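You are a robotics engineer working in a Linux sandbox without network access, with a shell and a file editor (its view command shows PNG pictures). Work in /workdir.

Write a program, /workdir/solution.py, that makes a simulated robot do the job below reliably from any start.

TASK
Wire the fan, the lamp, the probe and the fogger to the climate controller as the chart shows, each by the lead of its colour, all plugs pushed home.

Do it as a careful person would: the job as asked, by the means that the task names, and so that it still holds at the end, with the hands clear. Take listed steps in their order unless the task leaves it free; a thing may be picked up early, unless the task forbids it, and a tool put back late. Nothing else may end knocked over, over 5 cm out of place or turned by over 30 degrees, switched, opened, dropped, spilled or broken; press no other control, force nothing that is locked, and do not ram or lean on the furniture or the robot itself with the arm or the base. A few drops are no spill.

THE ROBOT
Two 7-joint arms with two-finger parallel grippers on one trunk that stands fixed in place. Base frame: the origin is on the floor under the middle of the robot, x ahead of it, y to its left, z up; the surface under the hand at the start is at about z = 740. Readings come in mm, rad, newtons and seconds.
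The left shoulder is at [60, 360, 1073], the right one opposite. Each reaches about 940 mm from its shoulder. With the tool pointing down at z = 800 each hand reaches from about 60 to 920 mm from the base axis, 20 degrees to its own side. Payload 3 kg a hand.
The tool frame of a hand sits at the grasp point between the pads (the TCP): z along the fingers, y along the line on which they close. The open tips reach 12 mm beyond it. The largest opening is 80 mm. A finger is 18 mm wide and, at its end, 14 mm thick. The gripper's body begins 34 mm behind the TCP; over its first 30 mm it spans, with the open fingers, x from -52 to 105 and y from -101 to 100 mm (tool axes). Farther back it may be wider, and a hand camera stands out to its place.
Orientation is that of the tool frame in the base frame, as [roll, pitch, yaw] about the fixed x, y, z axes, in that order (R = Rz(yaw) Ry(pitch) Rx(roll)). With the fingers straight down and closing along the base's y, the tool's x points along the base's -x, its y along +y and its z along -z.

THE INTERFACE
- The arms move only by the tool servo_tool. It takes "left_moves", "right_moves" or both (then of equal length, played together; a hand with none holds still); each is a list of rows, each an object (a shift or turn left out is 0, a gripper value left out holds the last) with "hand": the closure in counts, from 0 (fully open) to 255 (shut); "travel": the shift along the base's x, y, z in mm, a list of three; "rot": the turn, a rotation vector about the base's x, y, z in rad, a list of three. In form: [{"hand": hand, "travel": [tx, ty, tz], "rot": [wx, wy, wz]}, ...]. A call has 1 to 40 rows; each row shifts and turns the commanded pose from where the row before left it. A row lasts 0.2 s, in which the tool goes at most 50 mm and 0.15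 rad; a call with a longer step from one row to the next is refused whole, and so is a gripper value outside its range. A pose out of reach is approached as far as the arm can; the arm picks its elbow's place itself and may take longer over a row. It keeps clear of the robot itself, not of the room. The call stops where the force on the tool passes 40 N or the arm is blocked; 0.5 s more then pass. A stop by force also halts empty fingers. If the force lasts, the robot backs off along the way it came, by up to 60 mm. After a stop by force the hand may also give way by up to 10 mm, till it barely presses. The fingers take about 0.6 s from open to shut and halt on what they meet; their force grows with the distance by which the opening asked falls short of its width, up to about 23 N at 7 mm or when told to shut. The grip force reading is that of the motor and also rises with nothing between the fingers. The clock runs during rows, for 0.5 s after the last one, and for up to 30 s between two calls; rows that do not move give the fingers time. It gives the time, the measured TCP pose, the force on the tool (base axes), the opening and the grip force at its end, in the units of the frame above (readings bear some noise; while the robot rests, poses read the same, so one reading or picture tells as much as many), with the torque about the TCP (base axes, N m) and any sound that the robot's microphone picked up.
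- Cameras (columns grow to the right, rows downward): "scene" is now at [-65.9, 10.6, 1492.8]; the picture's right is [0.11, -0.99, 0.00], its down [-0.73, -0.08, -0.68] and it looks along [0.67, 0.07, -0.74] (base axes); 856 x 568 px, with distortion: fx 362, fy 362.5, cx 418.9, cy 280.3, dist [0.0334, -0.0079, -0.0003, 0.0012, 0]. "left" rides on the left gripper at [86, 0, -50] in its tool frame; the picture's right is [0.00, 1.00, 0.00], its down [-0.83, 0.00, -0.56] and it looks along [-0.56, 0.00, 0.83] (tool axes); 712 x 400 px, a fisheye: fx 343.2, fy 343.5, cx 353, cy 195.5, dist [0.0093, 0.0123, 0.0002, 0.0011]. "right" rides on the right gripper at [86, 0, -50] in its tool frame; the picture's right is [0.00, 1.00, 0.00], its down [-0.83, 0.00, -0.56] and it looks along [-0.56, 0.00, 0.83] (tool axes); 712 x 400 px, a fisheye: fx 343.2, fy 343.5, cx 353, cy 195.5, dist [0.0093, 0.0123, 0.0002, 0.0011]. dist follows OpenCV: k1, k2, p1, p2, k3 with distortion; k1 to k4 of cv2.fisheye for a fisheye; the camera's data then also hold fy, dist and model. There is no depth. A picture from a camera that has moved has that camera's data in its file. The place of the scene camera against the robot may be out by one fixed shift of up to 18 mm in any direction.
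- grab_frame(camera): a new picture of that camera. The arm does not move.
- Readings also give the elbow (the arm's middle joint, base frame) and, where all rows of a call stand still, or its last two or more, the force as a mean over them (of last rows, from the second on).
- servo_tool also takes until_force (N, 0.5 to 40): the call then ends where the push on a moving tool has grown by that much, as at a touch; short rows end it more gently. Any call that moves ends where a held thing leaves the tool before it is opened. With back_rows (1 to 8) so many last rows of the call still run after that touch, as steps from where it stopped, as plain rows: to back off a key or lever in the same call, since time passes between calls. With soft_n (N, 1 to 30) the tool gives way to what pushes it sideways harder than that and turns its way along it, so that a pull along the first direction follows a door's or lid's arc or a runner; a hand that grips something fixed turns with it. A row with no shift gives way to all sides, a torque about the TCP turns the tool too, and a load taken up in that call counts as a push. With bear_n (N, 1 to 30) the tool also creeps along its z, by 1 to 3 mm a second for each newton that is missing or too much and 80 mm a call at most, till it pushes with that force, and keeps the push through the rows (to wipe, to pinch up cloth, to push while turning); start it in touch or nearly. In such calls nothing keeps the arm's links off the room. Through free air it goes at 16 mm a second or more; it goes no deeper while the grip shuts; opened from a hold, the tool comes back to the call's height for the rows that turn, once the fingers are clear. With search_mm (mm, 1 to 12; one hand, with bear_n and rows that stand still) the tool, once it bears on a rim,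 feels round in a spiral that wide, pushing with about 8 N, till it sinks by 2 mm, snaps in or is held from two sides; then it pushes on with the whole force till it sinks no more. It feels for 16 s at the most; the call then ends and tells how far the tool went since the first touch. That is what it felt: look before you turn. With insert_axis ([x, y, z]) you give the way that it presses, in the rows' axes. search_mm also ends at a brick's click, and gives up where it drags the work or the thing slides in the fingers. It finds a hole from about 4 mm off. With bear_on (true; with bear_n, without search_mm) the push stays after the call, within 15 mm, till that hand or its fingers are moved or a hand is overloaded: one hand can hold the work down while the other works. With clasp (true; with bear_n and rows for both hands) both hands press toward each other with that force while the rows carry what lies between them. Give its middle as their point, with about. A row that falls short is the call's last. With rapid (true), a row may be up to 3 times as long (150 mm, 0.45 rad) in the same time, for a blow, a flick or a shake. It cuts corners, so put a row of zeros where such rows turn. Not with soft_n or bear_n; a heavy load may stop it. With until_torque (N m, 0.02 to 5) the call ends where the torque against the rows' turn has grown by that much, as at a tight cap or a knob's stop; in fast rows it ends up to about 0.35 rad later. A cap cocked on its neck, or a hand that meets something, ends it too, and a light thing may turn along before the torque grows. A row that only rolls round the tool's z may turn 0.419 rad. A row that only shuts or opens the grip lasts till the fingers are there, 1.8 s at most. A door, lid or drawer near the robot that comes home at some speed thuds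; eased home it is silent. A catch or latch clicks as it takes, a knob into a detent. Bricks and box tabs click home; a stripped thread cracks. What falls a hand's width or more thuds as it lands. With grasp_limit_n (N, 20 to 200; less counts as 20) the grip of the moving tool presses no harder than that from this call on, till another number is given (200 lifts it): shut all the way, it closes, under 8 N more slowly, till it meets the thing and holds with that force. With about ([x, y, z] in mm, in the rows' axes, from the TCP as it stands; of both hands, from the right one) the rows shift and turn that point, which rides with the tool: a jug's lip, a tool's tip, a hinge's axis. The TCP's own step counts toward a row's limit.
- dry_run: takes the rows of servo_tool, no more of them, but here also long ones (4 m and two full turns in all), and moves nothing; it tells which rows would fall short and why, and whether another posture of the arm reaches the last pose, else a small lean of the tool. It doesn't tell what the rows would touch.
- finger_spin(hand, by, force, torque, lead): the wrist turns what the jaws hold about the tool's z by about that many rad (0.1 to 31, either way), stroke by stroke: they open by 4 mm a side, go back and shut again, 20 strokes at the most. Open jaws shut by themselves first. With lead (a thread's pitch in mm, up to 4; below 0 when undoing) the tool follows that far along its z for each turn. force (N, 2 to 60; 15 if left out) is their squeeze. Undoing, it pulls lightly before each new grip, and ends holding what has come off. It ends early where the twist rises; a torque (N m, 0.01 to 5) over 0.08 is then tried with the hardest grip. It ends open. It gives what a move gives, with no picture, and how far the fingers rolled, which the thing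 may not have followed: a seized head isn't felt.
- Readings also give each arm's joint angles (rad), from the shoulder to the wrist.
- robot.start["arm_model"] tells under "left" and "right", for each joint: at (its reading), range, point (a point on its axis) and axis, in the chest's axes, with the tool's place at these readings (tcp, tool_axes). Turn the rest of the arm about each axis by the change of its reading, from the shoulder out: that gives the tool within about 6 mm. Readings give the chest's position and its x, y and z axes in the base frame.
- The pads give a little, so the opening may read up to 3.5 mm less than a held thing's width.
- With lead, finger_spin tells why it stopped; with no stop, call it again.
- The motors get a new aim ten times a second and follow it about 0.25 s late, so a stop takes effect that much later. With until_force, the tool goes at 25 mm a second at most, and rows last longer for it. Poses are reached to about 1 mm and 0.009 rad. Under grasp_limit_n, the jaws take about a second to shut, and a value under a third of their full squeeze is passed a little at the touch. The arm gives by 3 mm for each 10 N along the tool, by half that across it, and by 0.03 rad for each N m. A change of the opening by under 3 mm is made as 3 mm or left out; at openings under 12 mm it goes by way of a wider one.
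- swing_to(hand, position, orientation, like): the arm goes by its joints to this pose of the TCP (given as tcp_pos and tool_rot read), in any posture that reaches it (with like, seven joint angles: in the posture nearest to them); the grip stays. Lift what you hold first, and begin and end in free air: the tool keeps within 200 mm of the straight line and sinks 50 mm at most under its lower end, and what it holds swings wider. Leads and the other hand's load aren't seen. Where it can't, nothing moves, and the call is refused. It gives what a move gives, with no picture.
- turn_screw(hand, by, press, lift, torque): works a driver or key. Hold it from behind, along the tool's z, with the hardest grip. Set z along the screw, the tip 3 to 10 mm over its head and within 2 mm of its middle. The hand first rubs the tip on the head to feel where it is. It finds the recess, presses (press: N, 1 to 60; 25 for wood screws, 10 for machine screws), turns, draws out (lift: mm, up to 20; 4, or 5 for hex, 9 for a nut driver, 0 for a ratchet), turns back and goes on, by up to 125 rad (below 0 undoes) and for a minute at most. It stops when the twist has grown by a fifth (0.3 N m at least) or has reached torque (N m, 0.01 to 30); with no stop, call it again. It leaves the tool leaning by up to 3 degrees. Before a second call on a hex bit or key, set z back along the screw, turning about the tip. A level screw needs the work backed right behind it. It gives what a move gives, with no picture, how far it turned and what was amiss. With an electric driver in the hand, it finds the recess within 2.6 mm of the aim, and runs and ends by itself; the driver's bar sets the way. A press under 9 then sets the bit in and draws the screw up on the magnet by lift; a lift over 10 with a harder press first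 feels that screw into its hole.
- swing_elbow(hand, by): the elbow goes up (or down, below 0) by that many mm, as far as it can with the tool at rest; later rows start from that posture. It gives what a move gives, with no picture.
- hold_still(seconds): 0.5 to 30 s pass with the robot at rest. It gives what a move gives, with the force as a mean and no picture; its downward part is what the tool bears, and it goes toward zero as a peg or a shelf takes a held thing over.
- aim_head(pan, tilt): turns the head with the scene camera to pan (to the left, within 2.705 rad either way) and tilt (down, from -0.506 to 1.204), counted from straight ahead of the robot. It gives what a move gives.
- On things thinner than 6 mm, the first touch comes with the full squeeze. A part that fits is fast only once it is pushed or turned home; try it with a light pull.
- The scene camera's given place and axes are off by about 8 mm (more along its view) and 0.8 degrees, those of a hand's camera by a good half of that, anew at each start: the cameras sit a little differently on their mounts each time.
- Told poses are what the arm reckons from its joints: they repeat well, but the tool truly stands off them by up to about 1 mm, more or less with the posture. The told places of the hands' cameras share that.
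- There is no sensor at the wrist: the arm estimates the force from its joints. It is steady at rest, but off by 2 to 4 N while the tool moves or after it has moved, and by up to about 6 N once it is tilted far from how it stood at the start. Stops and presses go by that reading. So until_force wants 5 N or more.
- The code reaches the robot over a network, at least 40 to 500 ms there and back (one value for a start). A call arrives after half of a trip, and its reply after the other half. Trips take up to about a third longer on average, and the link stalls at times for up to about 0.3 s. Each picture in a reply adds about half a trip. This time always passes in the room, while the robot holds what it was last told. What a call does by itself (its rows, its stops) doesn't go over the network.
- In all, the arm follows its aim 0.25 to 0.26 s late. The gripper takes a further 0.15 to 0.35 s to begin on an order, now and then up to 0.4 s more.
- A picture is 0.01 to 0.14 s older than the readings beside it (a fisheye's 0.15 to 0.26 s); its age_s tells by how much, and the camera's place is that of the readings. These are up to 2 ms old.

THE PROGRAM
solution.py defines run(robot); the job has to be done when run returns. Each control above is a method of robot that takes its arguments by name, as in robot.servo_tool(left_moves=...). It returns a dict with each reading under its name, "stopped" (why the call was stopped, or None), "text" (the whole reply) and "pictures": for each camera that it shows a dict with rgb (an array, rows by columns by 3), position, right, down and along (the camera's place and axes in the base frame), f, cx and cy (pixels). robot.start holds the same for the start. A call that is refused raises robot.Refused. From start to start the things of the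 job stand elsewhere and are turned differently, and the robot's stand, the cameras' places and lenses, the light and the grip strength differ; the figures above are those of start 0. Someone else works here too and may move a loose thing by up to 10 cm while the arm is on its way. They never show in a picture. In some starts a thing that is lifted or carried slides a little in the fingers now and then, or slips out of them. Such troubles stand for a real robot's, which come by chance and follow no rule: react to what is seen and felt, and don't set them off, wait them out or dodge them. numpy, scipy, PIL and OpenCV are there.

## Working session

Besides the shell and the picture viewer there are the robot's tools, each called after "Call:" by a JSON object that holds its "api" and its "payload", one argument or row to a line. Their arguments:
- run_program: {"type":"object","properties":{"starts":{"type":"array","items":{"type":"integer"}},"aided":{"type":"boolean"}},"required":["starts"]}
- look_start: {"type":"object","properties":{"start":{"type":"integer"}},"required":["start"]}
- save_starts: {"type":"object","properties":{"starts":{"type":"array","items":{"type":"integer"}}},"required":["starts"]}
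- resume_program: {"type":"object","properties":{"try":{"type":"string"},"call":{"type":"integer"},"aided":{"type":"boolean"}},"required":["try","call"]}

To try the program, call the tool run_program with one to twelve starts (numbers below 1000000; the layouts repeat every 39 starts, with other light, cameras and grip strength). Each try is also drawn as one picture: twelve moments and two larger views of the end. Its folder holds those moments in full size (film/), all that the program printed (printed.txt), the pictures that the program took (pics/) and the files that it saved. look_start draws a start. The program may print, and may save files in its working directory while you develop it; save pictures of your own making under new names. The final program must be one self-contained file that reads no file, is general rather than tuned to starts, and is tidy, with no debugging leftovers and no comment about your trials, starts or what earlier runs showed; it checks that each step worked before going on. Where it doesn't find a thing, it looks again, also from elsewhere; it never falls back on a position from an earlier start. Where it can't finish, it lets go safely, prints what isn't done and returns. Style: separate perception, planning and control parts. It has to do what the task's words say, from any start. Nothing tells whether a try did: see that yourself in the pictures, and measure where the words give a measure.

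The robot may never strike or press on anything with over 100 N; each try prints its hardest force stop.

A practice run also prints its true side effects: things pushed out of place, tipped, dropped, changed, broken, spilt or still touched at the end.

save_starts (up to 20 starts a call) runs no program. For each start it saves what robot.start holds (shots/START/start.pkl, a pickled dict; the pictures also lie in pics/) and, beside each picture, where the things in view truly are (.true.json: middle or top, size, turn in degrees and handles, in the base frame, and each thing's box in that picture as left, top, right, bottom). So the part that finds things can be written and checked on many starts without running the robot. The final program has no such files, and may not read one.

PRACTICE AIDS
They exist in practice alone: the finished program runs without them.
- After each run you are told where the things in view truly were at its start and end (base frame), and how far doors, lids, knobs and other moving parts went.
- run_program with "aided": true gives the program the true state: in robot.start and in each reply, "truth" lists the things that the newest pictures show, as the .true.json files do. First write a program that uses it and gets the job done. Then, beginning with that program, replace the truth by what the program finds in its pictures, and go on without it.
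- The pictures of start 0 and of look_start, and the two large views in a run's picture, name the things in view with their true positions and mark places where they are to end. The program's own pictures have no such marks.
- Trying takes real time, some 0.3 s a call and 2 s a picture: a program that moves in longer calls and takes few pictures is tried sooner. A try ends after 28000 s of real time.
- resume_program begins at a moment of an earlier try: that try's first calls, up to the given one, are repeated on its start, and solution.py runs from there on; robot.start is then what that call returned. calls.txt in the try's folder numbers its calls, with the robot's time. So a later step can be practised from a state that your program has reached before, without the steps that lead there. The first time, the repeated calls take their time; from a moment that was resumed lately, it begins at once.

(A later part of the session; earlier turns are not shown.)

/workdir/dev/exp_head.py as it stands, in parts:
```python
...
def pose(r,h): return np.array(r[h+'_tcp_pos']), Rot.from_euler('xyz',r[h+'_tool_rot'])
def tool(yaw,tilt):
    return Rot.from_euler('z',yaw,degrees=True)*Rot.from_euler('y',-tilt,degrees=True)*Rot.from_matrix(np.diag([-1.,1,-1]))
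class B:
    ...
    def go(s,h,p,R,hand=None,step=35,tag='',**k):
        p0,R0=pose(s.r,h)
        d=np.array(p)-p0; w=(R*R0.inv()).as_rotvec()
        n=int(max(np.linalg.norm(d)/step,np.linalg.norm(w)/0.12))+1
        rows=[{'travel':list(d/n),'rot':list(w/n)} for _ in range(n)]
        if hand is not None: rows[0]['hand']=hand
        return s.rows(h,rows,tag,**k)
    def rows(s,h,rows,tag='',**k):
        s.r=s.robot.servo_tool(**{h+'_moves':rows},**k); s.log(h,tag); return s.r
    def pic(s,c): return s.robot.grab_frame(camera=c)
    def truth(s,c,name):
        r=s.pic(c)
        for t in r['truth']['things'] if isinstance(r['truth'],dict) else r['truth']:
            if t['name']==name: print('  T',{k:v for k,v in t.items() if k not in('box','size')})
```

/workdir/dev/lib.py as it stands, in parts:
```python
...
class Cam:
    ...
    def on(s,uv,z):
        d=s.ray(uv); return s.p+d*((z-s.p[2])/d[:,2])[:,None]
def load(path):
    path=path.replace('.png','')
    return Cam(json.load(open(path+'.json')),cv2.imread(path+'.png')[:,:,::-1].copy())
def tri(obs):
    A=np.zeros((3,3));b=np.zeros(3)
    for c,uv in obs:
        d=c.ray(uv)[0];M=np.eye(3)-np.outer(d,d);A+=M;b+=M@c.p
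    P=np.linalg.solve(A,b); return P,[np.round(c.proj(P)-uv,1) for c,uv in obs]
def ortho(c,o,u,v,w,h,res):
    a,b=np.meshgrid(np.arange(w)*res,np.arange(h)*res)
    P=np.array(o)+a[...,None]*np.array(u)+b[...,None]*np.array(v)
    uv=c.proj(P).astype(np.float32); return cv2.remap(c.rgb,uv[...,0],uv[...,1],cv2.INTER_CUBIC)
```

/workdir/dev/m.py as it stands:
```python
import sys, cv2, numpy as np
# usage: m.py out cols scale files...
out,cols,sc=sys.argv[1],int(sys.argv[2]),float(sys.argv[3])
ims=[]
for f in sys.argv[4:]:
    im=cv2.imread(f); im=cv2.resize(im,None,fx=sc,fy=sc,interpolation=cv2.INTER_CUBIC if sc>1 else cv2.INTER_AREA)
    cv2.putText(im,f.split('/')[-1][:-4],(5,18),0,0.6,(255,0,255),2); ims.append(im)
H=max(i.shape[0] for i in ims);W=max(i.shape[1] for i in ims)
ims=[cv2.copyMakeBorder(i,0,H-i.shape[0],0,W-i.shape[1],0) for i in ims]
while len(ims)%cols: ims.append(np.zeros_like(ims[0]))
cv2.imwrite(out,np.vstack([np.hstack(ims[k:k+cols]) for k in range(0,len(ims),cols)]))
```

Call:
{"api": "run_program", "payload": {
  "starts": [0],
  "aided": true
}}

```text
start 0: the program ran to its end; ended at 29 s after 27 calls; force stops 0; side effects: none; picture: runs/006_start0/film.png
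truly, at the start (base frame, mm): blue lead middle [503.0, -96.0, 744.0]; blue plug middle [626.0, -50.0, 747.0], turned -97.0 degrees; blue plug middle [614.0, -170.0, 747.0], turned -96.0 degrees; yellow lead middle [529.0, 120.0, 744.0]; yellow plug middle [639.0, 193.0, 747.0], turned -81.0 degrees; yellow plug middle [653.0, 73.0, 747.0], turned -84.0 degrees; green lead middle [608.0, 219.0, 743.0]; green plug middle [731.0, 270.0, 747.0], turned -94.0 degrees; green plug middle [724.0, 151.0, 747.0], turned -94.0 degrees; red lead middle [579.0, -31.0, 743.0]; red plug middle [703.0, 18.0, 747.0], turned -91.0 degrees; red plug middle [690.0, -101.0, 747.0], turned -96.0 degrees
truly, at the end (base frame, mm): blue lead middle [503.0, -96.0, 744.0]; blue plug middle [626.0, -50.0, 747.0], turned -97.0 degrees; blue plug middle [614.0, -170.0, 747.0], turned -96.0 degrees; yellow lead middle [568.0, 108.0, 750.0]; yellow plug middle [639.0, 194.0, 747.0], turned -86.0 degrees; yellow plug middle [721.0, 62.0, 772.0], turned -90.0 degrees; green lead middle [608.0, 219.0, 743.0]; green plug middle [731.0, 270.0, 747.0], turned -94.0 degrees; green plug middle [724.0, 151.0, 747.0], turned -94.0 degrees; red lead middle [579.0, -31.0, 743.0]; red plug middle [703.0, 18.0, 747.0], turned -91.0 degrees; red plug middle [690.0, -101.0, 747.0], turned -96.0 degrees
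328.0, 246.9, 1222.1]
right_tcp_pos: [521.5, -221.0, 1092.6]
right_tool_rot: [3.141, 0.0, 3.142]
right_ft_force: [-0.8, -0.1, 0.3]
right_mean force: [-0.57, -0.71, -0.06]
right_torque: [-0.01, -0.27, 0.04]
right_grip_width: 80.1
right_grasp_force: 0.1
right_joint angles: [0.162, -0.215, 0.122, 2.251, 0.03, 1.103, 0.271]
right_elbow: [71.0, -348.0, 1399.0]
left joints allow a turn about the tool's z of: [5.061, -2.094]
the left tool went since the first touch: [9.5, 3.4, 1.3]
chest position: [-0.0, 0.1, 1073.0]
chest axes: [[1.0, 0.0, 0.0], [0.0, 1.0, 0.0], [0.0, 0.0, 1.0]]
head pan, tilt: [0.108, 0.826]
heard: snap
stopped in row 3 (left hand): it sank and bears again, or is held from two sides; the commanded pose is now the measured one
  T {'name': 'yellow plug', 'centre': [639.0, 194.0, 747.0], 'yaw': -86.0, 'tilt': 90, 'foot_top_z': [740.0, 754.0]}
  T {'name': 'yellow plug', 'centre': [721.0, 62.0, 772.0], 'yaw': -90.0, 'tilt': 89, 'foot_top_z': [765.0, 780.0]}
pull 21.6 left [716.0, 62.2, 780.9] [3.126, 0.464, -3.14] F [-1.2, 1.4, 1.4] w 13.5 23.0 stopped in row 4 (left hand): the force on the tool changed by as much as was asked; the c [] q6 0.25
  T {'name': 'yellow plug', 'centre': [639.0, 194.0, 747.0], 'yaw': -86.0, 'tilt': 90, 'foot_top_z': [740.0, 754.0]}
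  T {'name': 'yellow plug', 'centre': [721.0, 62.0, 772.0], 'yaw': -90.0, 'tilt': 89, 'foot_top_z': [765.0, 780.0]}
push 23.3 left [716.1, 62.1, 780.9] [3.121, 0.459, -3.142] F [-21.6, 5.8, 5.6] w 13.5 23.3  [] q6 0.264
  T {'name': 'yellow plug', 'centre': [639.0, 194.0, 747.0], 'yaw': -86.0, 'tilt': 90, 'foot_top_z': [740.0, 754.0]}
  T {'name': 'yellow plug', 'centre': [721.0, 62.0, 772.0], 'yaw': -90.0, 'tilt': 89, 'foot_top_z': [765.0, 780.0]}
open 25.5 left [716.0, 62.1, 781.0] [3.121, 0.459, -3.142] F [0.0, 0.4, 0.4] w 26.4 0.1  [] q6 0.26
 26.7 left [707.4, 62.5, 829.8] [3.121, 0.463, 3.141] F [0.9, 2.3, 0.7] w 26.4 0.1  [] q6 0.304
  T {'name': 'yellow plug', 'centre': [639.0, 194.0, 747.0], 'yaw': -86.0, 'tilt': 90, 'foot_top_z': [740.0, 754.0]}
  T {'name': 'yellow plug', 'centre': [721.0, 62.0, 772.0], 'yaw': -90.0, 'tilt': 89, 'foot_top_z': [765.0, 780.0]}
 28.6 left [640.3, 59.4, 831.5] [-3.136, 0.0, -3.138] F [0.7, 0.0, 0.9] w 26.4 0.2  [] q6 0.737
  T {'name': 'yellow plug', 'centre': [639.0, 194.0, 747.0], 'yaw': -86.0, 'tilt': 90, 'foot_top_z': [740.0, 754.0]}
  T {'name': 'yellow plug', 'centre': [721.0, 62.0, 772.0], 'yaw': -90.0, 'tilt': 89, 'foot_top_z': [765.0, 780.0]}
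```

```bash
cd /workdir; d=$(ls -d runs/* | tail -1); head -22 $d/printed.txt | cut -c1-700; python3 dev/m.py view/a.png 3 0.8 $(ls $d/pics/*.png | grep -v 000_ | grep -v scene)
```

```text
{'stopped': None, 'text': 'left hand would fall short: row 1 (row 1: the arm would meet the other arm; short by 341.0 mm and 0.244 rad; no clear posture reaches the last pose from here)', 'left hand would fall short': 'row 1 (row 1: the arm would meet the other arm; short by 341.0 mm and 0.244 rad; no clear posture reaches the last pose from here)', 'truth': [{'name': 'blue lead', 'centre': [503.0, -96.0, 744.0], 'corners': [[605.0, -47.0, 747.0], [455.0, -43.0, 744.0], [448.0, -141.0, 742.0], [592.0, -167.0, 747.0]], 'top_z': 747.0}, {'name': 'blue plug', 'centre': [626.0, -50.0, 747.0], 'size': [14.0, 14.0, 48.0], 'yaw': -97.0, 'tilt': 90, 'foot_top_z': [740.0, 754.0]}, {'name': 'blue plug
{'stopped': None, 'text': 'every row is in reach', 'every row is in reach': '', 'truth': [{'name': 'blue lead', 'centre': [503.0, -96.0, 744.0], 'corners': [[605.0, -47.0, 747.0], [455.0, -43.0, 744.0], [448.0, -141.0, 742.0], [592.0, -167.0, 747.0]], 'top_z': 747.0}, {'name': 'blue plug', 'centre': [626.0, -50.0, 747.0], 'size': [14.0, 14.0, 48.0], 'yaw': -97.0, 'tilt': 90, 'foot_top_z': [740.0, 754.0]}, {'name': 'blue plug', 'centre': [614.0, -170.0, 747.0], 'size': [14.0, 14.0, 48.0], 'yaw': -96.0, 'tilt': 90, 'foot_top_z': [740.0, 754.0]}, {'name': 'yellow lead', 'centre': [529.0, 120.0, 744.0], 'corners': [[631.0, 71.0, 747.0], [617.0, 189.0, 747.0], [468.0, 157.0, 743.0], [486.0, 67.0,
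 3.4 left [647.9, 72.8, 806.5] [3.14, 0.487, -3.04] F [-1.0, 0.4, 1.6] w 33.3 0.0  [] q6 0.183
 5.3 left [648.1, 72.1, 756.0] [3.14, 0.488, -3.042] F [1.9, 0.6, 0.1] w 33.3 0.1  [] q6 0.106
grip 7.1 left [648.2, 72.5, 755.7] [3.14, 0.488, -3.04] F [1.5, 0.7, 0.4] w 13.5 22.9  [] q6 0.106
  T {'name': 'yellow plug', 'centre': [639.0, 193.0, 747.0], 'yaw': -81.0, 'tilt': 90, 'foot_top_z': [740.0, 754.0]}
  T {'name': 'yellow plug', 'centre': [653.0, 73.0, 747.0], 'yaw': -85.0, 'tilt': 90, 'foot_top_z': [740.0, 754.0]}
 8.7 left [647.3, 73.2, 795.7] [3.142, 0.492, -3.032] F [0.6, -0.4, -0.2] w 13.5 23.1  [] q6 0.162
  T {'name': 'yellow plug', 'centre': [639.0, 193.0, 747.0], 'yaw': -81.0, 'tilt': 90, 'foot_top_z': [740.0, 754.0]}
  T {'name': 'yellow plug', 'centre': [652.0, 73.0, 787.0], 'yaw': -84.0, 'tilt': 91, 'foot_top_z': [780.0, 794.0]}
 10.4 left [690.7, 58.8, 778.8] [-3.138, 0.492, -3.141] F [1.1, 1.5, 0.3] w 13.5 22.8  [] q6 0.159
  T {'name': 'yellow plug', 'centre': [639.0, 194.0, 747.0], 'yaw': -84.0, 'tilt': 90, 'foot_top_z': [740.0, 754.0]}
  T {'name': 'yellow plug', 'centre': [696.0, 58.0, 770.0], 'yaw': -90.0, 'tilt': 90, 'foot_top_z': [763.0, 778.0]}
 11.8 left [702.7, 59.4, 779.4] [-3.136, 0.482, -3.138] F [0.4, 2.0, 0.0] w 13.5 23.1  [] q6 0.188
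  T {'name': 'yellow plug', 'centre': [639.0, 194.0, 747.0], 'yaw': -85.0, 'tilt': 90, 'foot_top_z': [740.0, 754.0]}
  T {'name': 'yellow plug', 'centre': [708.0, 59.0, 771.0], 'yaw': -90.0, 'tilt': 90, 'foot_top_z': [764.0, 778.0]}
touch 13.7 left [706.3, 59.2, 779.8] [3.136, 0.482, 3.138] F [0.6, 0.4, -0.2] w 13.5 23.2 stopped in row 4 (left hand): the force on the tool changed by as much as was asked; the c [] q6 0.204
  T {'name': 'yellow plug', 'centre': [639.0, 194.0, 747.0], 'yaw': -85.0, 'tilt': 90, 'foot_top_z': [740.0, 754.0]}
  T {'name': 'yellow plug', 'centre': [711.0, 58.0, 771.0], 'yaw': -90.0, 'tilt': 90, 'foot_top_z': [764.0, 778.0]}
search 19.6 left [716.0, 62.2, 780.8] [3.126, 0.464, -3.14] F [-2.4, 2.0, 1.1] w 13.5 23.3 stopped in row 3 (left hand): it sank and bears again, or is held from two sides; the comm ['the left tool went since the first touch: [9.5, 3.4, 1.3]', 'heard: snap'] q6 0.25
clock: 19.6
left_tcp_pos: [716.0, 62.2, 780.8]
```

View /workdir/view/a.png

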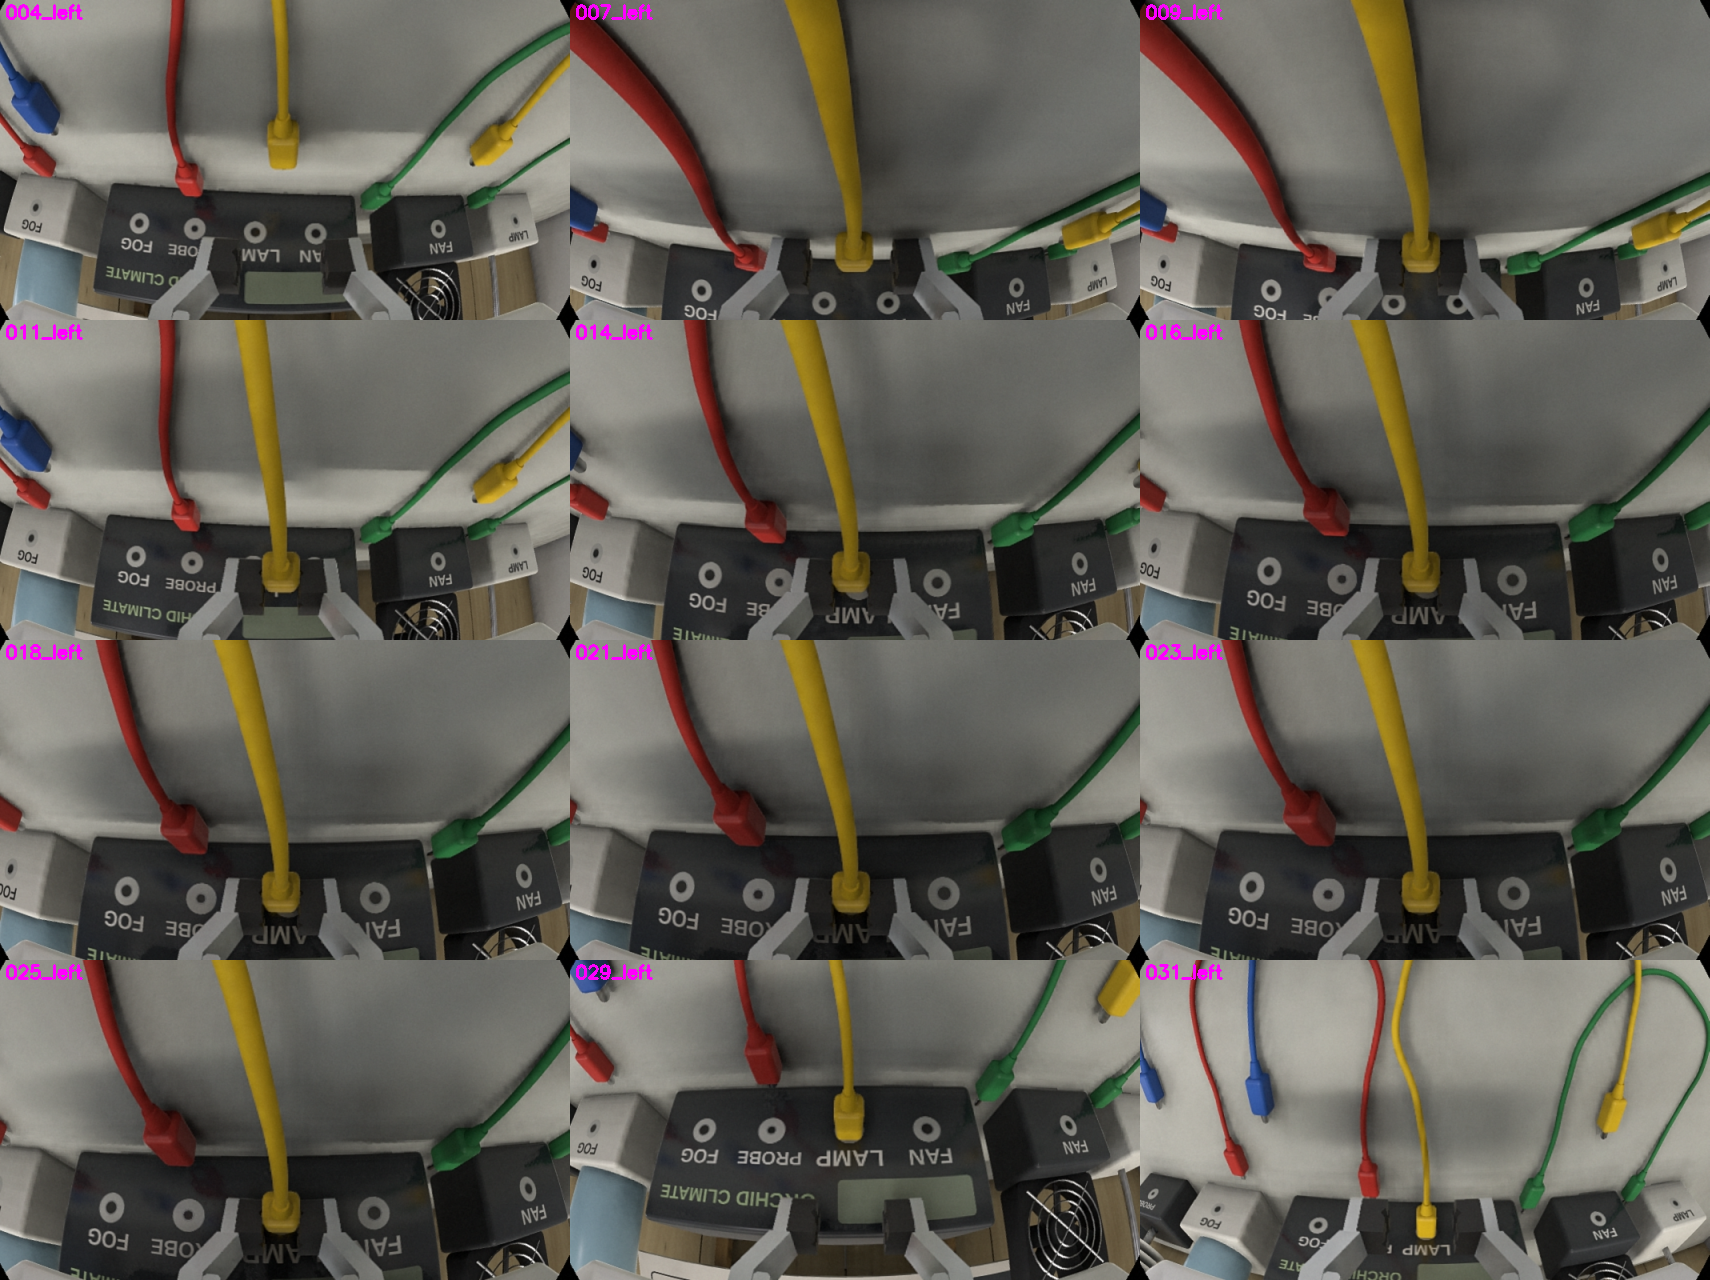

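```bash
cd /workdir; cat dev/exp_head.py > solution.py; cat >> solution.py <<'E'
def run(robot):
    b=B(robot); h='left'
    b.go('right',[450,-520,1050],tool(0,0))
    b.go('left',[560,200,950],tool(0,10))
    p0,R0=pose(b.r,h); out={}
    for tilt in (0,28):
      for yaw in (-135,-90,-45,0,45,90,135):
        if tilt and abs(yaw)>100: continue
        print('tilt',tilt,'yaw',yaw)
        for x in (780,720,640,560,480,400):
            line=''
            for y in (500,400,300,200,100,0,-100,-200):
                R=tool(yaw,tilt)
                r=robot.dry_run(left_moves=[{'travel':list(np.array([x,y,830])-p0),'rot':list((R*R0.inv()).as_rotvec())},{'travel':[0,0,-74]}])
                t=r['text']; out[tilt,yaw,x,y]=t
                line+=' o' if 'every row' in t else (' .' if 'no clear posture' in t else ' s')
            print(x,line)
    pickle.dump(out,open('reach.pkl','wb'))
E
```

```text
(no output)
```

Call:
{"api": "run_program", "payload": {
  "starts": [0]
}}

```text
start 0: the program ran to its end; ended at 155 s after 578 calls; force stops 0; side effects: none; picture: runs/007_start0/film.png
truly, at the start (base frame, mm): blue lead middle [503.0, -96.0, 744.0]; blue plug middle [626.0, -50.0, 747.0], turned -97.0 degrees; blue plug middle [614.0, -170.0, 747.0], turned -96.0 degrees; yellow lead middle [529.0, 120.0, 744.0]; yellow plug middle [639.0, 193.0, 747.0], turned -81.0 degrees; yellow plug middle [653.0, 73.0, 747.0], turned -84.0 degrees; green lead middle [608.0, 219.0, 743.0]; green plug middle [731.0, 270.0, 747.0], turned -94.0 degrees; green plug middle [724.0, 151.0, 747.0], turned -94.0 degrees; red lead middle [579.0, -31.0, 743.0]; red plug middle [703.0, 18.0, 747.0], turned -91.0 degrees; red plug middle [690.0,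 -101.0, 747.0], turned -96.0 degrees
truly, at the end (base frame, mm): blue lead middle [503.0, -96.0, 744.0]; blue plug middle [626.0, -50.0, 747.0], turned -97.0 degrees; blue plug middle [614.0, -170.0, 747.0], turned -96.0 degrees; yellow lead middle [529.0, 120.0, 744.0]; yellow plug middle [639.0, 193.0, 747.0], turned -81.0 degrees; yellow plug middle [653.0, 73.0, 747.0], turned -84.0 degrees; green lead middle [608.0, 219.0, 743.0]; green plug middle [731.0, 270.0, 747.0], turned -94.0 degrees; green plug middle [724.0, 151.0, 747.0], turned -94.0 degrees; red lead middle [579.0, -31.0, 743.0]; red plug middle [703.0, 18.0, 747.0], turned -91.0 degrees; red plug middle [690.0, -101.0, 747.0], turned -96.0 degrees
 2.5 right [450.0, -519.8, 1050.2] [3.138, 0.0, 3.142] F [-1.4, 0.5, -0.8] w 80.1 0.0  [] q6 1.0
 4.4 left [560.0, 199.6, 949.6] [3.14, 0.169, -3.14] F [0.9, 1.5, 0.8] w 80.1 0.0  [] q6 0.531
tilt 0 yaw -135
780  o o o o o . . .
720  o o o o o o . .
640  o o o o o o o .
560  o o o o o o o o
480  o o o o o o o o
400  o o o o o o o o
tilt 0 yaw -90
780  o o o o o . . .
720  o o o o o o . .
640  o o o o o o o .
560  o o o o o o o o
480  o o o o o o o o
400  o o o o o o o o
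tilt 0 yaw -45
780  o o o o o . . .
720  o o o o o o . .
640  o o o o o o o .
560  o o o o o o o o
480  o o o o o o o o
400  o o o o o o o o
tilt 0 yaw 0
780  o o o o o . . .
720  o o o o o o . .
640  o o o o o o o .
560  o o o o o o o o
480  o o o o o o o o
400  o o o o o o o o
tilt 0 yaw 45
780  o o o o o . . .
720  o o o o o o . .
640  o o o o o o o .
560  o o o o o o o o
480  o o o o o o o o
400  o o o o o o o o
tilt 0 yaw 90
780  o o o o o . . .
720  o o o o o o . .
640  o o o o o o o .
560  o o o o o o o o
480  o o o o o o o o
400  o o o o o o o o
tilt 0 yaw 135
780  o o o s s . . .
720  o o o o s s . .
640  o o o o s s s .
560  o o o o o s s s
480  o o o o o s s s
400  o o o o s s s s
tilt 28 yaw -90
780  o o o o o o . .
720  o o o o o o o .
640  o o o o o o o o
560  o o o o o o o o
480  o o o o o o o o
400  o o o o o o o o
tilt 28 yaw -45
780  o o o o o o o .
720  o o o o o o o o
640  o o o o o o o o
560  o o o o o o o o
480  o o o o o o o o
400  o o o o o o o o
tilt 28 yaw 0
780  o o o o o o o .
720  o o o o o o o .
640  o o o o o o o o
560  o o o o o o o o
480  o o o o o o o o
400  o o o o o o o o
tilt 28 yaw 45
780  o o o o o o . .
720  o o o o o o o .
640  o o o o o o o .
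560  o o o o o o o o
480  o o o o o o o o
400  o o o o o o o o
tilt 28 yaw 90
780  o o o o . . . .
720  o o o o o . . .
640  o o o o o o . .
560  o o o o o o o .
480  o o o o o o o s
400  o o o o o o o s
```

```bash
cd /workdir; d=$(ls -d runs/* | tail -1); python3 - <<E
import pickle,re,collections
o=pickle.load(open('$d/reach.pkl','rb'))
for tilt in (0,28):
    yaws=sorted({k[1] for k in o if k[0]==tilt}); print('tilt',tilt,yaws)
    for x in (780,720,640,560,480,400):
        print(x,' | '.join(''.join('o' if 'every row' in o[tilt,w,x,y] else ('.' if 'no clear posture' in o[tilt,w,x,y] else 's') for y in (500,400,300,200,100,0,-100,-200)) for w in yaws))
c=collections.Counter(re.sub(r'-?[\d.]+','#',t) for t in o.values())
for k,v in c.most_common(8): print(v,k[:400])
E
```

```text
tilt 0 [-135, -90, -45, 0, 45, 90, 135]
780 ooooo... | ooooo... | ooooo... | ooooo... | ooooo... | ooooo... | oooss...
720 oooooo.. | oooooo.. | oooooo.. | oooooo.. | oooooo.. | oooooo.. | ooooss..
640 ooooooo. | ooooooo. | ooooooo. | ooooooo. | ooooooo. | ooooooo. | oooosss.
560 oooooooo | oooooooo | oooooooo | oooooooo | oooooooo | oooooooo | ooooosss
480 oooooooo | oooooooo | oooooooo | oooooooo | oooooooo | oooooooo | ooooosss
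400 oooooooo | oooooooo | oooooooo | oooooooo | oooooooo | oooooooo | oooossss
tilt 28 [-90, -45, 0, 45, 90]
780 oooooo.. | ooooooo. | ooooooo. | oooooo.. | oooo....
720 ooooooo. | oooooooo | ooooooo. | ooooooo. | ooooo...
640 oooooooo | oooooooo | oooooooo | ooooooo. | oooooo..
560 oooooooo | oooooooo | oooooooo | oooooooo | ooooooo.
480 oooooooo | oooooooo | oooooooo | oooooooo | ooooooos
400 oooooooo | oooooooo | oooooooo | oooooooo | ooooooos
495 every row is in reach
30 left hand would fall short: row #, # (row #: the arm is stretched; short by # mm and # rad; no clear posture reaches the last pose from here)
16 left hand would fall short: row # (row #: the arm is stretched; short by # mm and # rad; no clear posture reaches the last pose from here; it does with the tool turned by [#, #, #] rad about the base axes)
14 left hand would fall short: row #, # (row #: joint # at its end (# is at the shoulder); short by # mm and # rad; another posture of the arm reaches the last pose)
6 left hand would fall short: row #, # (row #: joint # at its end (# is at the shoulder); short by # mm and # rad; no clear posture reaches the last pose from here; it does with the tool turned by [#, #, #] rad about the base axes)
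5 left hand would fall short: row #, # (row #: joint # at its end (# is at the shoulder); short by # mm and # rad; no clear posture reaches the last pose from here)
3 left hand would fall short: row # (row #: joint # at its end (# is at the shoulder); short by # mm and # rad; no clear posture reaches the last pose from here; it does with the tool turned by [#, #, #] rad about the base axes)
3 left hand would fall short: row # (row #: joint # at its end (# is at the shoulder); short by # mm and # rad; another posture of the arm reaches the last pose)
```

```bash
cd /workdir; cat > dev/t3.py <<'E'
import sys; sys.path.insert(0,'dev')
from lib import *
np.set_printoptions(precision=1,suppress=True)
c=load('shots/0/pics/000_scene')
print(c.on([(247,428),(670,473),(260,195),(140,372),(630,215),(753,440)],740))
l=load('shots/0/pics/000_left'); r=load('shots/0/pics/000_right'); s=load('runs/005_start0/pics/058_scene'); l2=load('runs/005_start0/pics/057_left')
print('lamp head',tri([(l,(424,368)),(r,(678,316)),(s,(341,177))]))
print('bottle top',tri([(l,(103,313)),(r,(424,323)),(l2,(540,170))]))
print('probe top',tri([(l,(67,281)),(r,(333,288))]))
im=ortho(l,[850,500,744],[0,-1,0],[-1,0,0],800,500,1)
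a=ortho(l2,[650,-140,1200],[1,0,0],[0,0,-1],350,500,1)
cv2.imwrite('view/a.png',cv2.resize(np.hstack([im,a])[:,:,::-1],None,fx=1.4,fy=1.4))
E
python3 dev/t3.py
```

```text
[[ 179.2  390.3  740. ]
 [ 187.4 -434.   740. ]
 [ 975.2  695.7  740. ]
 [ 275.7  683.1  740. ]
 [ 994.2 -583.7  740. ]
 [ 269.1 -615.4  740. ]]
lamp head (array([817.4, 326.9, 934.6]), [array([1. , 3.2]), array([-0.5, -2.6]), array([ 0.4, -0.1])])
bottle top (array([ 775.5, -134.1,  908.1]), [array([-4.4,  0.9]), array([ 1.9, -2.3]), array([ 2.7, -1.5])])
probe top (array([ 778.1, -246.7,  853.6]), [array([ 0. , -0.7]), array([0., 1.])])
```

View /workdir/view/a.png

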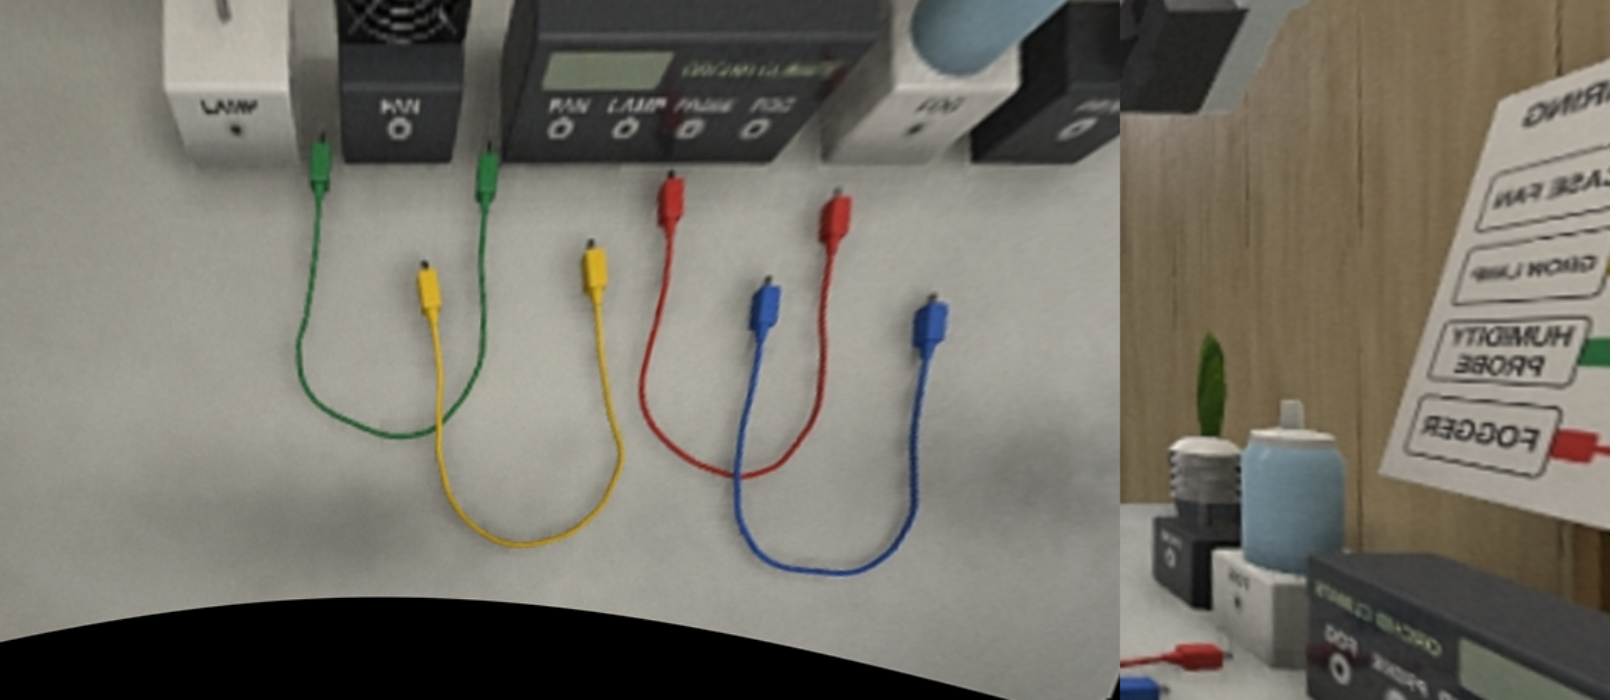

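```bash
cd /workdir; cat dev/exp_head.py > solution.py; cat >> solution.py <<'E'
def run(robot):
    b=B(robot)
    b.go('left',[450,450,1050],tool(0,0))
    h='right'
    def look():
        b.go(h,[520,-50,1030],tool(0,-20)); b.pic(h)
    look()
    b.go(h,[441,-98,800],tool(80,0),hand=170); b.pic(h)
    b.go(h,[441,-98,745],tool(80,0),step=5,until_force=6)
    b.rows(h,[{'hand':255}],'grip'); b.pic(h)
    b.go(h,[441,-98,775],tool(80,0))
    b.go(h,[280,-130,775],tool(80,0),step=20); b.pic('scene')
    b.go(h,[270,-130,754],tool(80,0),step=10)
    b.rows(h,[{'hand':170}],'open')
    b.go(h,[300,-130,850],tool(80,0))
    look()
    b.go(h,[510,-35,800],tool(80,0),hand=170); b.pic(h)
    b.go(h,[510,-35,745],tool(80,0),step=5,until_force=6)
    b.rows(h,[{'hand':255}],'grip')
    b.go(h,[560,-35,900],tool(80,0),step=20); b.pic('scene')
    b.go(h,[560,-35,1020],tool(80,0),step=20)
    b.go(h,[520,-330,1020],tool(80,0),step=20); b.pic('scene')
    b.go(h,[480,-330,920],tool(80,0),step=15)
    b.go(h,[380,-330,800],tool(80,0),step=15)
    b.go(h,[300,-330,754],tool(80,0),step=15)
    b.rows(h,[{'hand':170}],'open')
    b.go(h,[300,-330,850],tool(80,0))
    look()
    b.go(h,[450,-450,1050],tool(0,0))
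    h='left'
    b.go(h,[680,150,800],tool(0,0),hand=170); b.pic(h)
    b.go(h,[670,152,745],tool(0,0),step=5,until_force=6)
    b.rows(h,[{'hand':255}],'grip'); b.pic(h)
    b.go(h,[640,152,760],tool(0,0),step=10)
    b.go(h,[600,152,850],tool(0,0),step=20); b.pic(h); b.pic('scene')
    b.go(h,[560,-20,850],tool(0,0),step=20)
    b.go(h,[600,-40,754],tool(0,0),step=15)
    b.rows(h,[{'hand':170}],'open')
    b.go(h,[600,-40,850],tool(0,0))
    look()
    a=np.radians(9); d=np.array([np.cos(a),np.sin(a),0]); 
    t=[t for t in b.pic(h)['truth'] if t['name']=='yellow plug']; t=max(t,key=lambda t:t['centre'][1]); print(t)
    a=np.radians(t['yaw']+90); d=np.array([np.cos(a),np.sin(a),0]); g=np.r_[t['centre'][:2],755.5]-7*d
    b.go(h,g+[0,0,50],tool(t['yaw']+90,28),hand=150)
    b.go(h,g,tool(t['yaw']+90,28),step=15)
    b.rows(h,[{'hand':255}],'grip')
    b.go(h,g+[0,0,60],tool(t['yaw']+90,28))
    b.go(h,[690,325,779.5],tool(0,28),step=20)
    b.go(h,[720,325,779.5],tool(0,28),step=3,until_force=6,tag='touch')
    b.rows(h,[{}]*3,'search',bear_n=20,search_mm=4,insert_axis=[1,0,0])
    for f in (8,11,14,18,24,30):
        p,R=pose(b.r,h)
        b.go(h,p-[12,0,0],R,step=1,until_force=f,tag=f'pull{f}')
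    look()
E
```

```text
(no output)
```

Call:
{"api": "run_program", "payload": {
  "starts": [0],
  "aided": true
}}

```text
start 0: the program ran to its end; ended at 136 s after 64 calls; force stops 1, the hardest at 40 N; side effects: none; picture: runs/008_start0/film.png
truly, at the start (base frame, mm): blue lead middle [503.0, -96.0, 744.0]; blue plug middle [626.0, -50.0, 747.0], turned -97.0 degrees; blue plug middle [614.0, -170.0, 747.0], turned -96.0 degrees; yellow lead middle [529.0, 120.0, 744.0]; yellow plug middle [639.0, 193.0, 747.0], turned -81.0 degrees; yellow plug middle [653.0, 73.0, 747.0], turned -84.0 degrees; green lead middle [608.0, 219.0, 743.0]; green plug middle [731.0, 270.0, 747.0], turned -94.0 degrees; green plug middle [724.0, 151.0, 747.0], turned -94.0 degrees; red lead middle [579.0, -31.0, 743.0]; red plug middle [703.0, 18.0, 747.0], turned -91.0 degrees; red plug middle [690.0, -101.0, 747.0], turned -96.0 degrees
truly, at the end (base frame, mm): blue lead middle [351.0, -123.0, 743.0]; blue plug middle [485.0, -61.0, 747.0], turned -80.0 degrees; blue plug middle [451.0, -171.0, 747.0], turned -83.0 degrees; yellow lead middle [544.0, 208.0, 743.0]; yellow plug middle [647.0, 310.0, 747.0], turned -79.0 degrees; yellow plug middle [657.0, 73.0, 747.0], turned -126.0 degrees; green lead middle [582.0, 108.0, 745.0]; green plug middle [710.0, 246.0, 747.0], turned -56.0 degrees; green plug middle [656.0, -39.0, 747.0], turned -112.0 degrees; red lead middle [546.0, -42.0, 743.0]; red plug middle [684.0, 14.0, 747.0], turned -84.0 degrees; red plug middle [643.0, -102.0, 747.0], turned -91.0 degrees
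1.1] w 3.0 23.4  [] q6 0.637
open 78.6 left [600.0, -40.1, 754.9] [3.142, 0.002, 3.142] F [1.0, 0.4, 2.3] w 27.0 0.1  [] q6 0.635
 80.0 left [599.5, -39.6, 850.1] [3.142, 0.002, 3.142] F [0.7, 0.1, 1.2] w 27.0 0.1  [] q6 0.773
 82.0 left [521.4, -50.2, 1030.5] [3.14, -0.353, 3.138] F [1.3, 0.9, 0.8] w 27.0 0.1  [] q6 1.435
{'name': 'yellow plug', 'centre': [636.0, 183.0, 747.0], 'size': [14.0, 14.0, 48.0], 'yaw': -77.0, 'tilt': 89, 'foot_top_z': [740.0, 755.0]}
 85.7 left [628.9, 181.3, 805.5] [-3.138, 0.482, -2.916] F [0.8, 0.0, 0.4] w 33.0 0.1  [] q6 -0.038
 87.2 left [629.4, 181.5, 755.4] [3.138, 0.49, -2.909] F [0.8, 0.6, 2.7] w 33.0 0.0  [] q6 -0.133
grip 93.0 left [629.2, 181.5, 755.4] [3.138, 0.49, -2.912] F [-0.4, -0.1, 3.9] w 14.4 22.6  [] q6 -0.134
 94.0 left [629.1, 182.3, 755.7] [3.134, 0.49, -2.91] F [0.5, 1.2, 0.2] w 24.0 0.1 stopped in row 2 (left hand): the force on the tool passed its limit at 40 N (the readings ['stops so far: 1, the hardest at 40 N'] q6 -0.127
 96.5 left [690.5, 324.8, 779.6] [-3.135, 0.489, -3.142] F [0.4, 1.3, -0.5] w 14.4 0.5  ['stops so far: 1, the hardest at 40 N'] q6 -0.171
touch 99.1 left [711.2, 324.1, 779.8] [3.14, 0.487, 3.136] F [1.0, 2.5, 0.7] w 14.7 0.4 stopped in row 9 (left hand): the force on the tool changed by as much as was asked; the c ['stops so far: 1, the hardest at 40 N'] q6 -0.096
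search 111.9 left [721.6, 324.2, 779.9] [3.138, 0.483, 3.138] F [-7.3, 2.0, 2.0] w 14.7 0.5  ['stops so far: 1, the hardest at 40 N'] q6 -0.059
pull8 115.3 left [712.4, 323.9, 779.6] [3.14, 0.487, 3.136] F [0.2, -0.6, 0.4] w 14.7 0.1  ['stops so far: 1, the hardest at 40 N'] q6 -0.094
pull11 118.7 left [700.5, 324.1, 779.7] [3.14, 0.487, 3.136] F [2.2, 1.8, 0.0] w 14.7 0.7  ['stops so far: 1, the hardest at 40 N'] q6 -0.133
pull14 122.0 left [688.9, 324.2, 779.8] [3.14, 0.487, 3.136] F [1.9, 1.1, -0.5] w 14.7 0.9  ['stops so far: 1, the hardest at 40 N'] q6 -0.171
pull18 125.4 left [677.3, 324.4, 779.4] [3.14, 0.487, 3.136] F [1.0, -0.6, 0.6] w 14.7 0.8  ['stops so far: 1, the hardest at 40 N'] q6 -0.211
pull24 128.8 left [665.9, 324.1, 779.6] [3.14, 0.487, 3.138] F [1.1, 2.4, 1.8] w 14.7 0.6  ['stops so far: 1, the hardest at 40 N'] q6 -0.251
pull30 132.1 left [653.8, 324.4, 779.5] [3.14, 0.487, 3.136] F [0.6, -0.5, 0.4] w 14.7 0.6  ['stops so far: 1, the hardest at 40 N'] q6 -0.288
 135.7 left [519.3, -48.8, 1030.4] [3.14, -0.346, -3.135] F [1.0, 1.4, 0.2] w 14.4 0.1  ['stops so far: 1, the hardest at 40 N'] q6 1.414
```

```bash
cd /workdir; d=$(ls -d runs/* | tail -1); grep -E "^grip|Heard|heard" $d/printed.txt | cut -c1-200; python3 dev/m.py view/a.png 4 0.6 $(ls $d/pics/*.png | grep -v 000_ )
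```

```text
grip 12.7 right [441.1, -98.5, 752.2] [3.141, 0.002, -1.743] F [0.7, -1.3, 1.1] w 3.0 23.0  [] q6 0.227
grip 32.8 right [510.5, -35.8, 754.3] [3.14, -0.002, -1.746] F [-0.9, -0.3, 0.5] w 0.0 18.0  [] q6 0.452
grip 67.8 left [671.5, 151.3, 752.4] [3.136, -0.002, 3.136] F [-0.4, 1.0, 1.5] w 3.0 23.2  [] q6 0.576
grip 93.0 left [629.2, 181.5, 755.4] [3.138, 0.49, -2.912] F [-0.4, -0.1, 3.9] w 14.4 22.6  [] q6 -0.134
```

View /workdir/view/a.png

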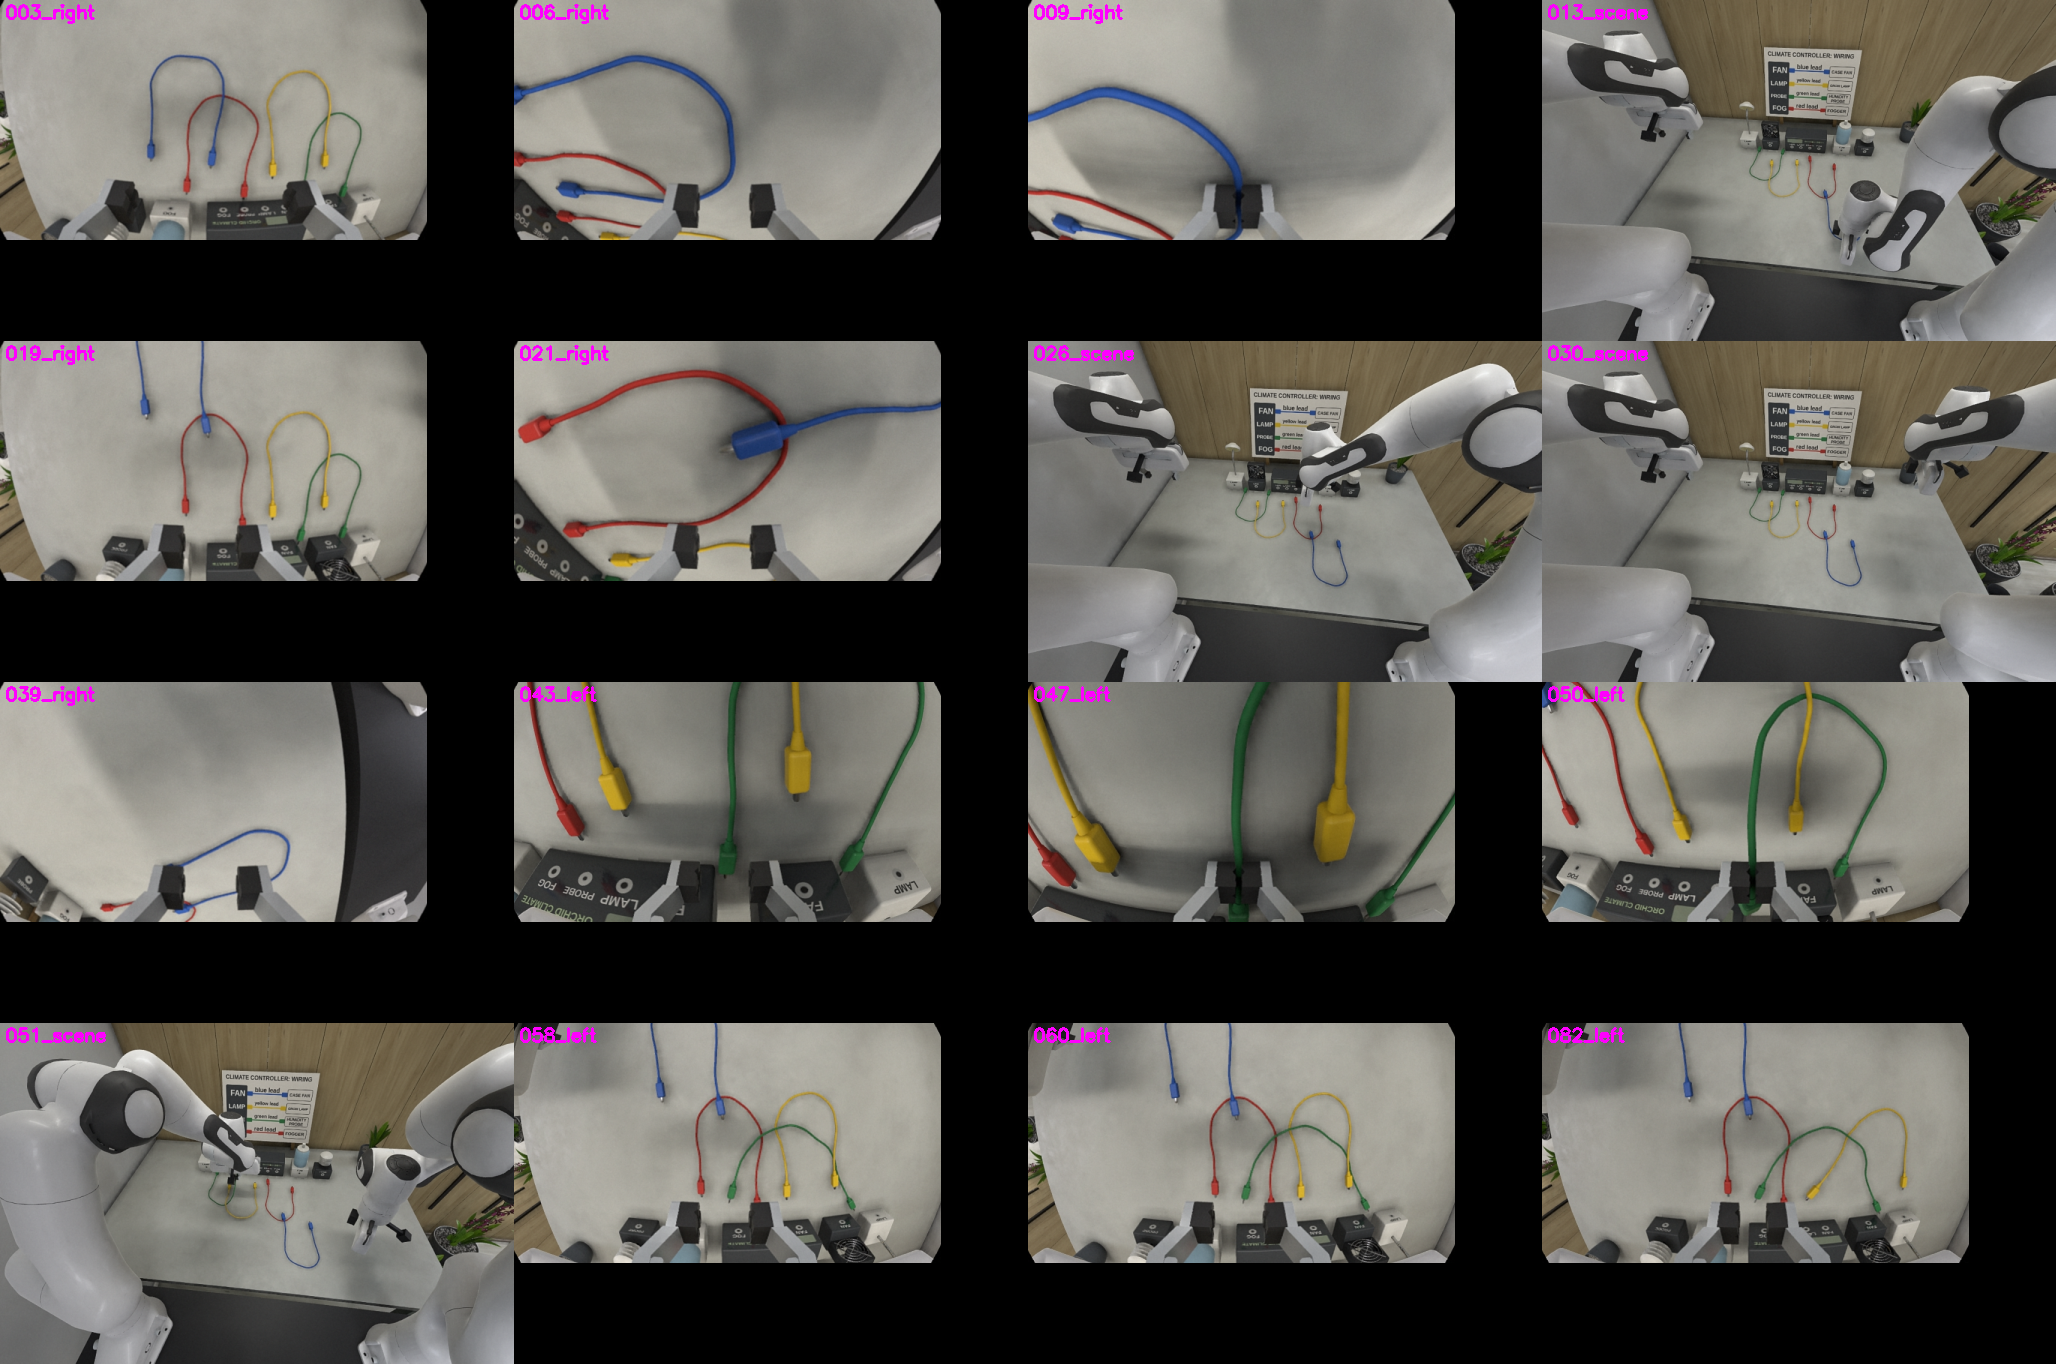

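```bash
cd /workdir; d=runs/008_start0; sed -n 50,58p $d/calls.txt; ls $d/film; python3 - <<'E'
import cv2
a=cv2.imread('/workdir/runs/008_start0/pics/060_left.png')[200:330,450:590]
cv2.imwrite('/workdir/view/a.png',cv2.resize(a,None,fx=4,fy=4,interpolation=cv2.INTER_CUBIC))
E
cat dev/exp_head.py > solution.py; cat >> solution.py <<'E'
def run(robot):
    b=B(robot); h='left'
    b.pic(h)
    b.rows(h,[{'hand':255}],'grip'); print(b.r['text'][-600:])
    b.truth(h,'yellow plug')
    p,R=pose(b.r,h)
    b.go(h,p+[0,0,60],R); print(b.r['text'][-900:])
    b.truth(h,'yellow plug')
E
```

```text
50 85.7 s servo_tool
51 87.2 s servo_tool
52 93.0 s servo_tool
53 94.0 s servo_tool
54 96.5 s servo_tool
55 99.1 s servo_tool
56 111.9 s servo_tool
57 115.3 s servo_tool
58 118.7 s servo_tool
00_0s.png
01_13s.png
02_24s.png
03_35s.png
04_42s.png
05_55s.png
06_72s.png
07_82s.png
08_93s.png
09_112s.png
10_125s.png
11_136s.png
```

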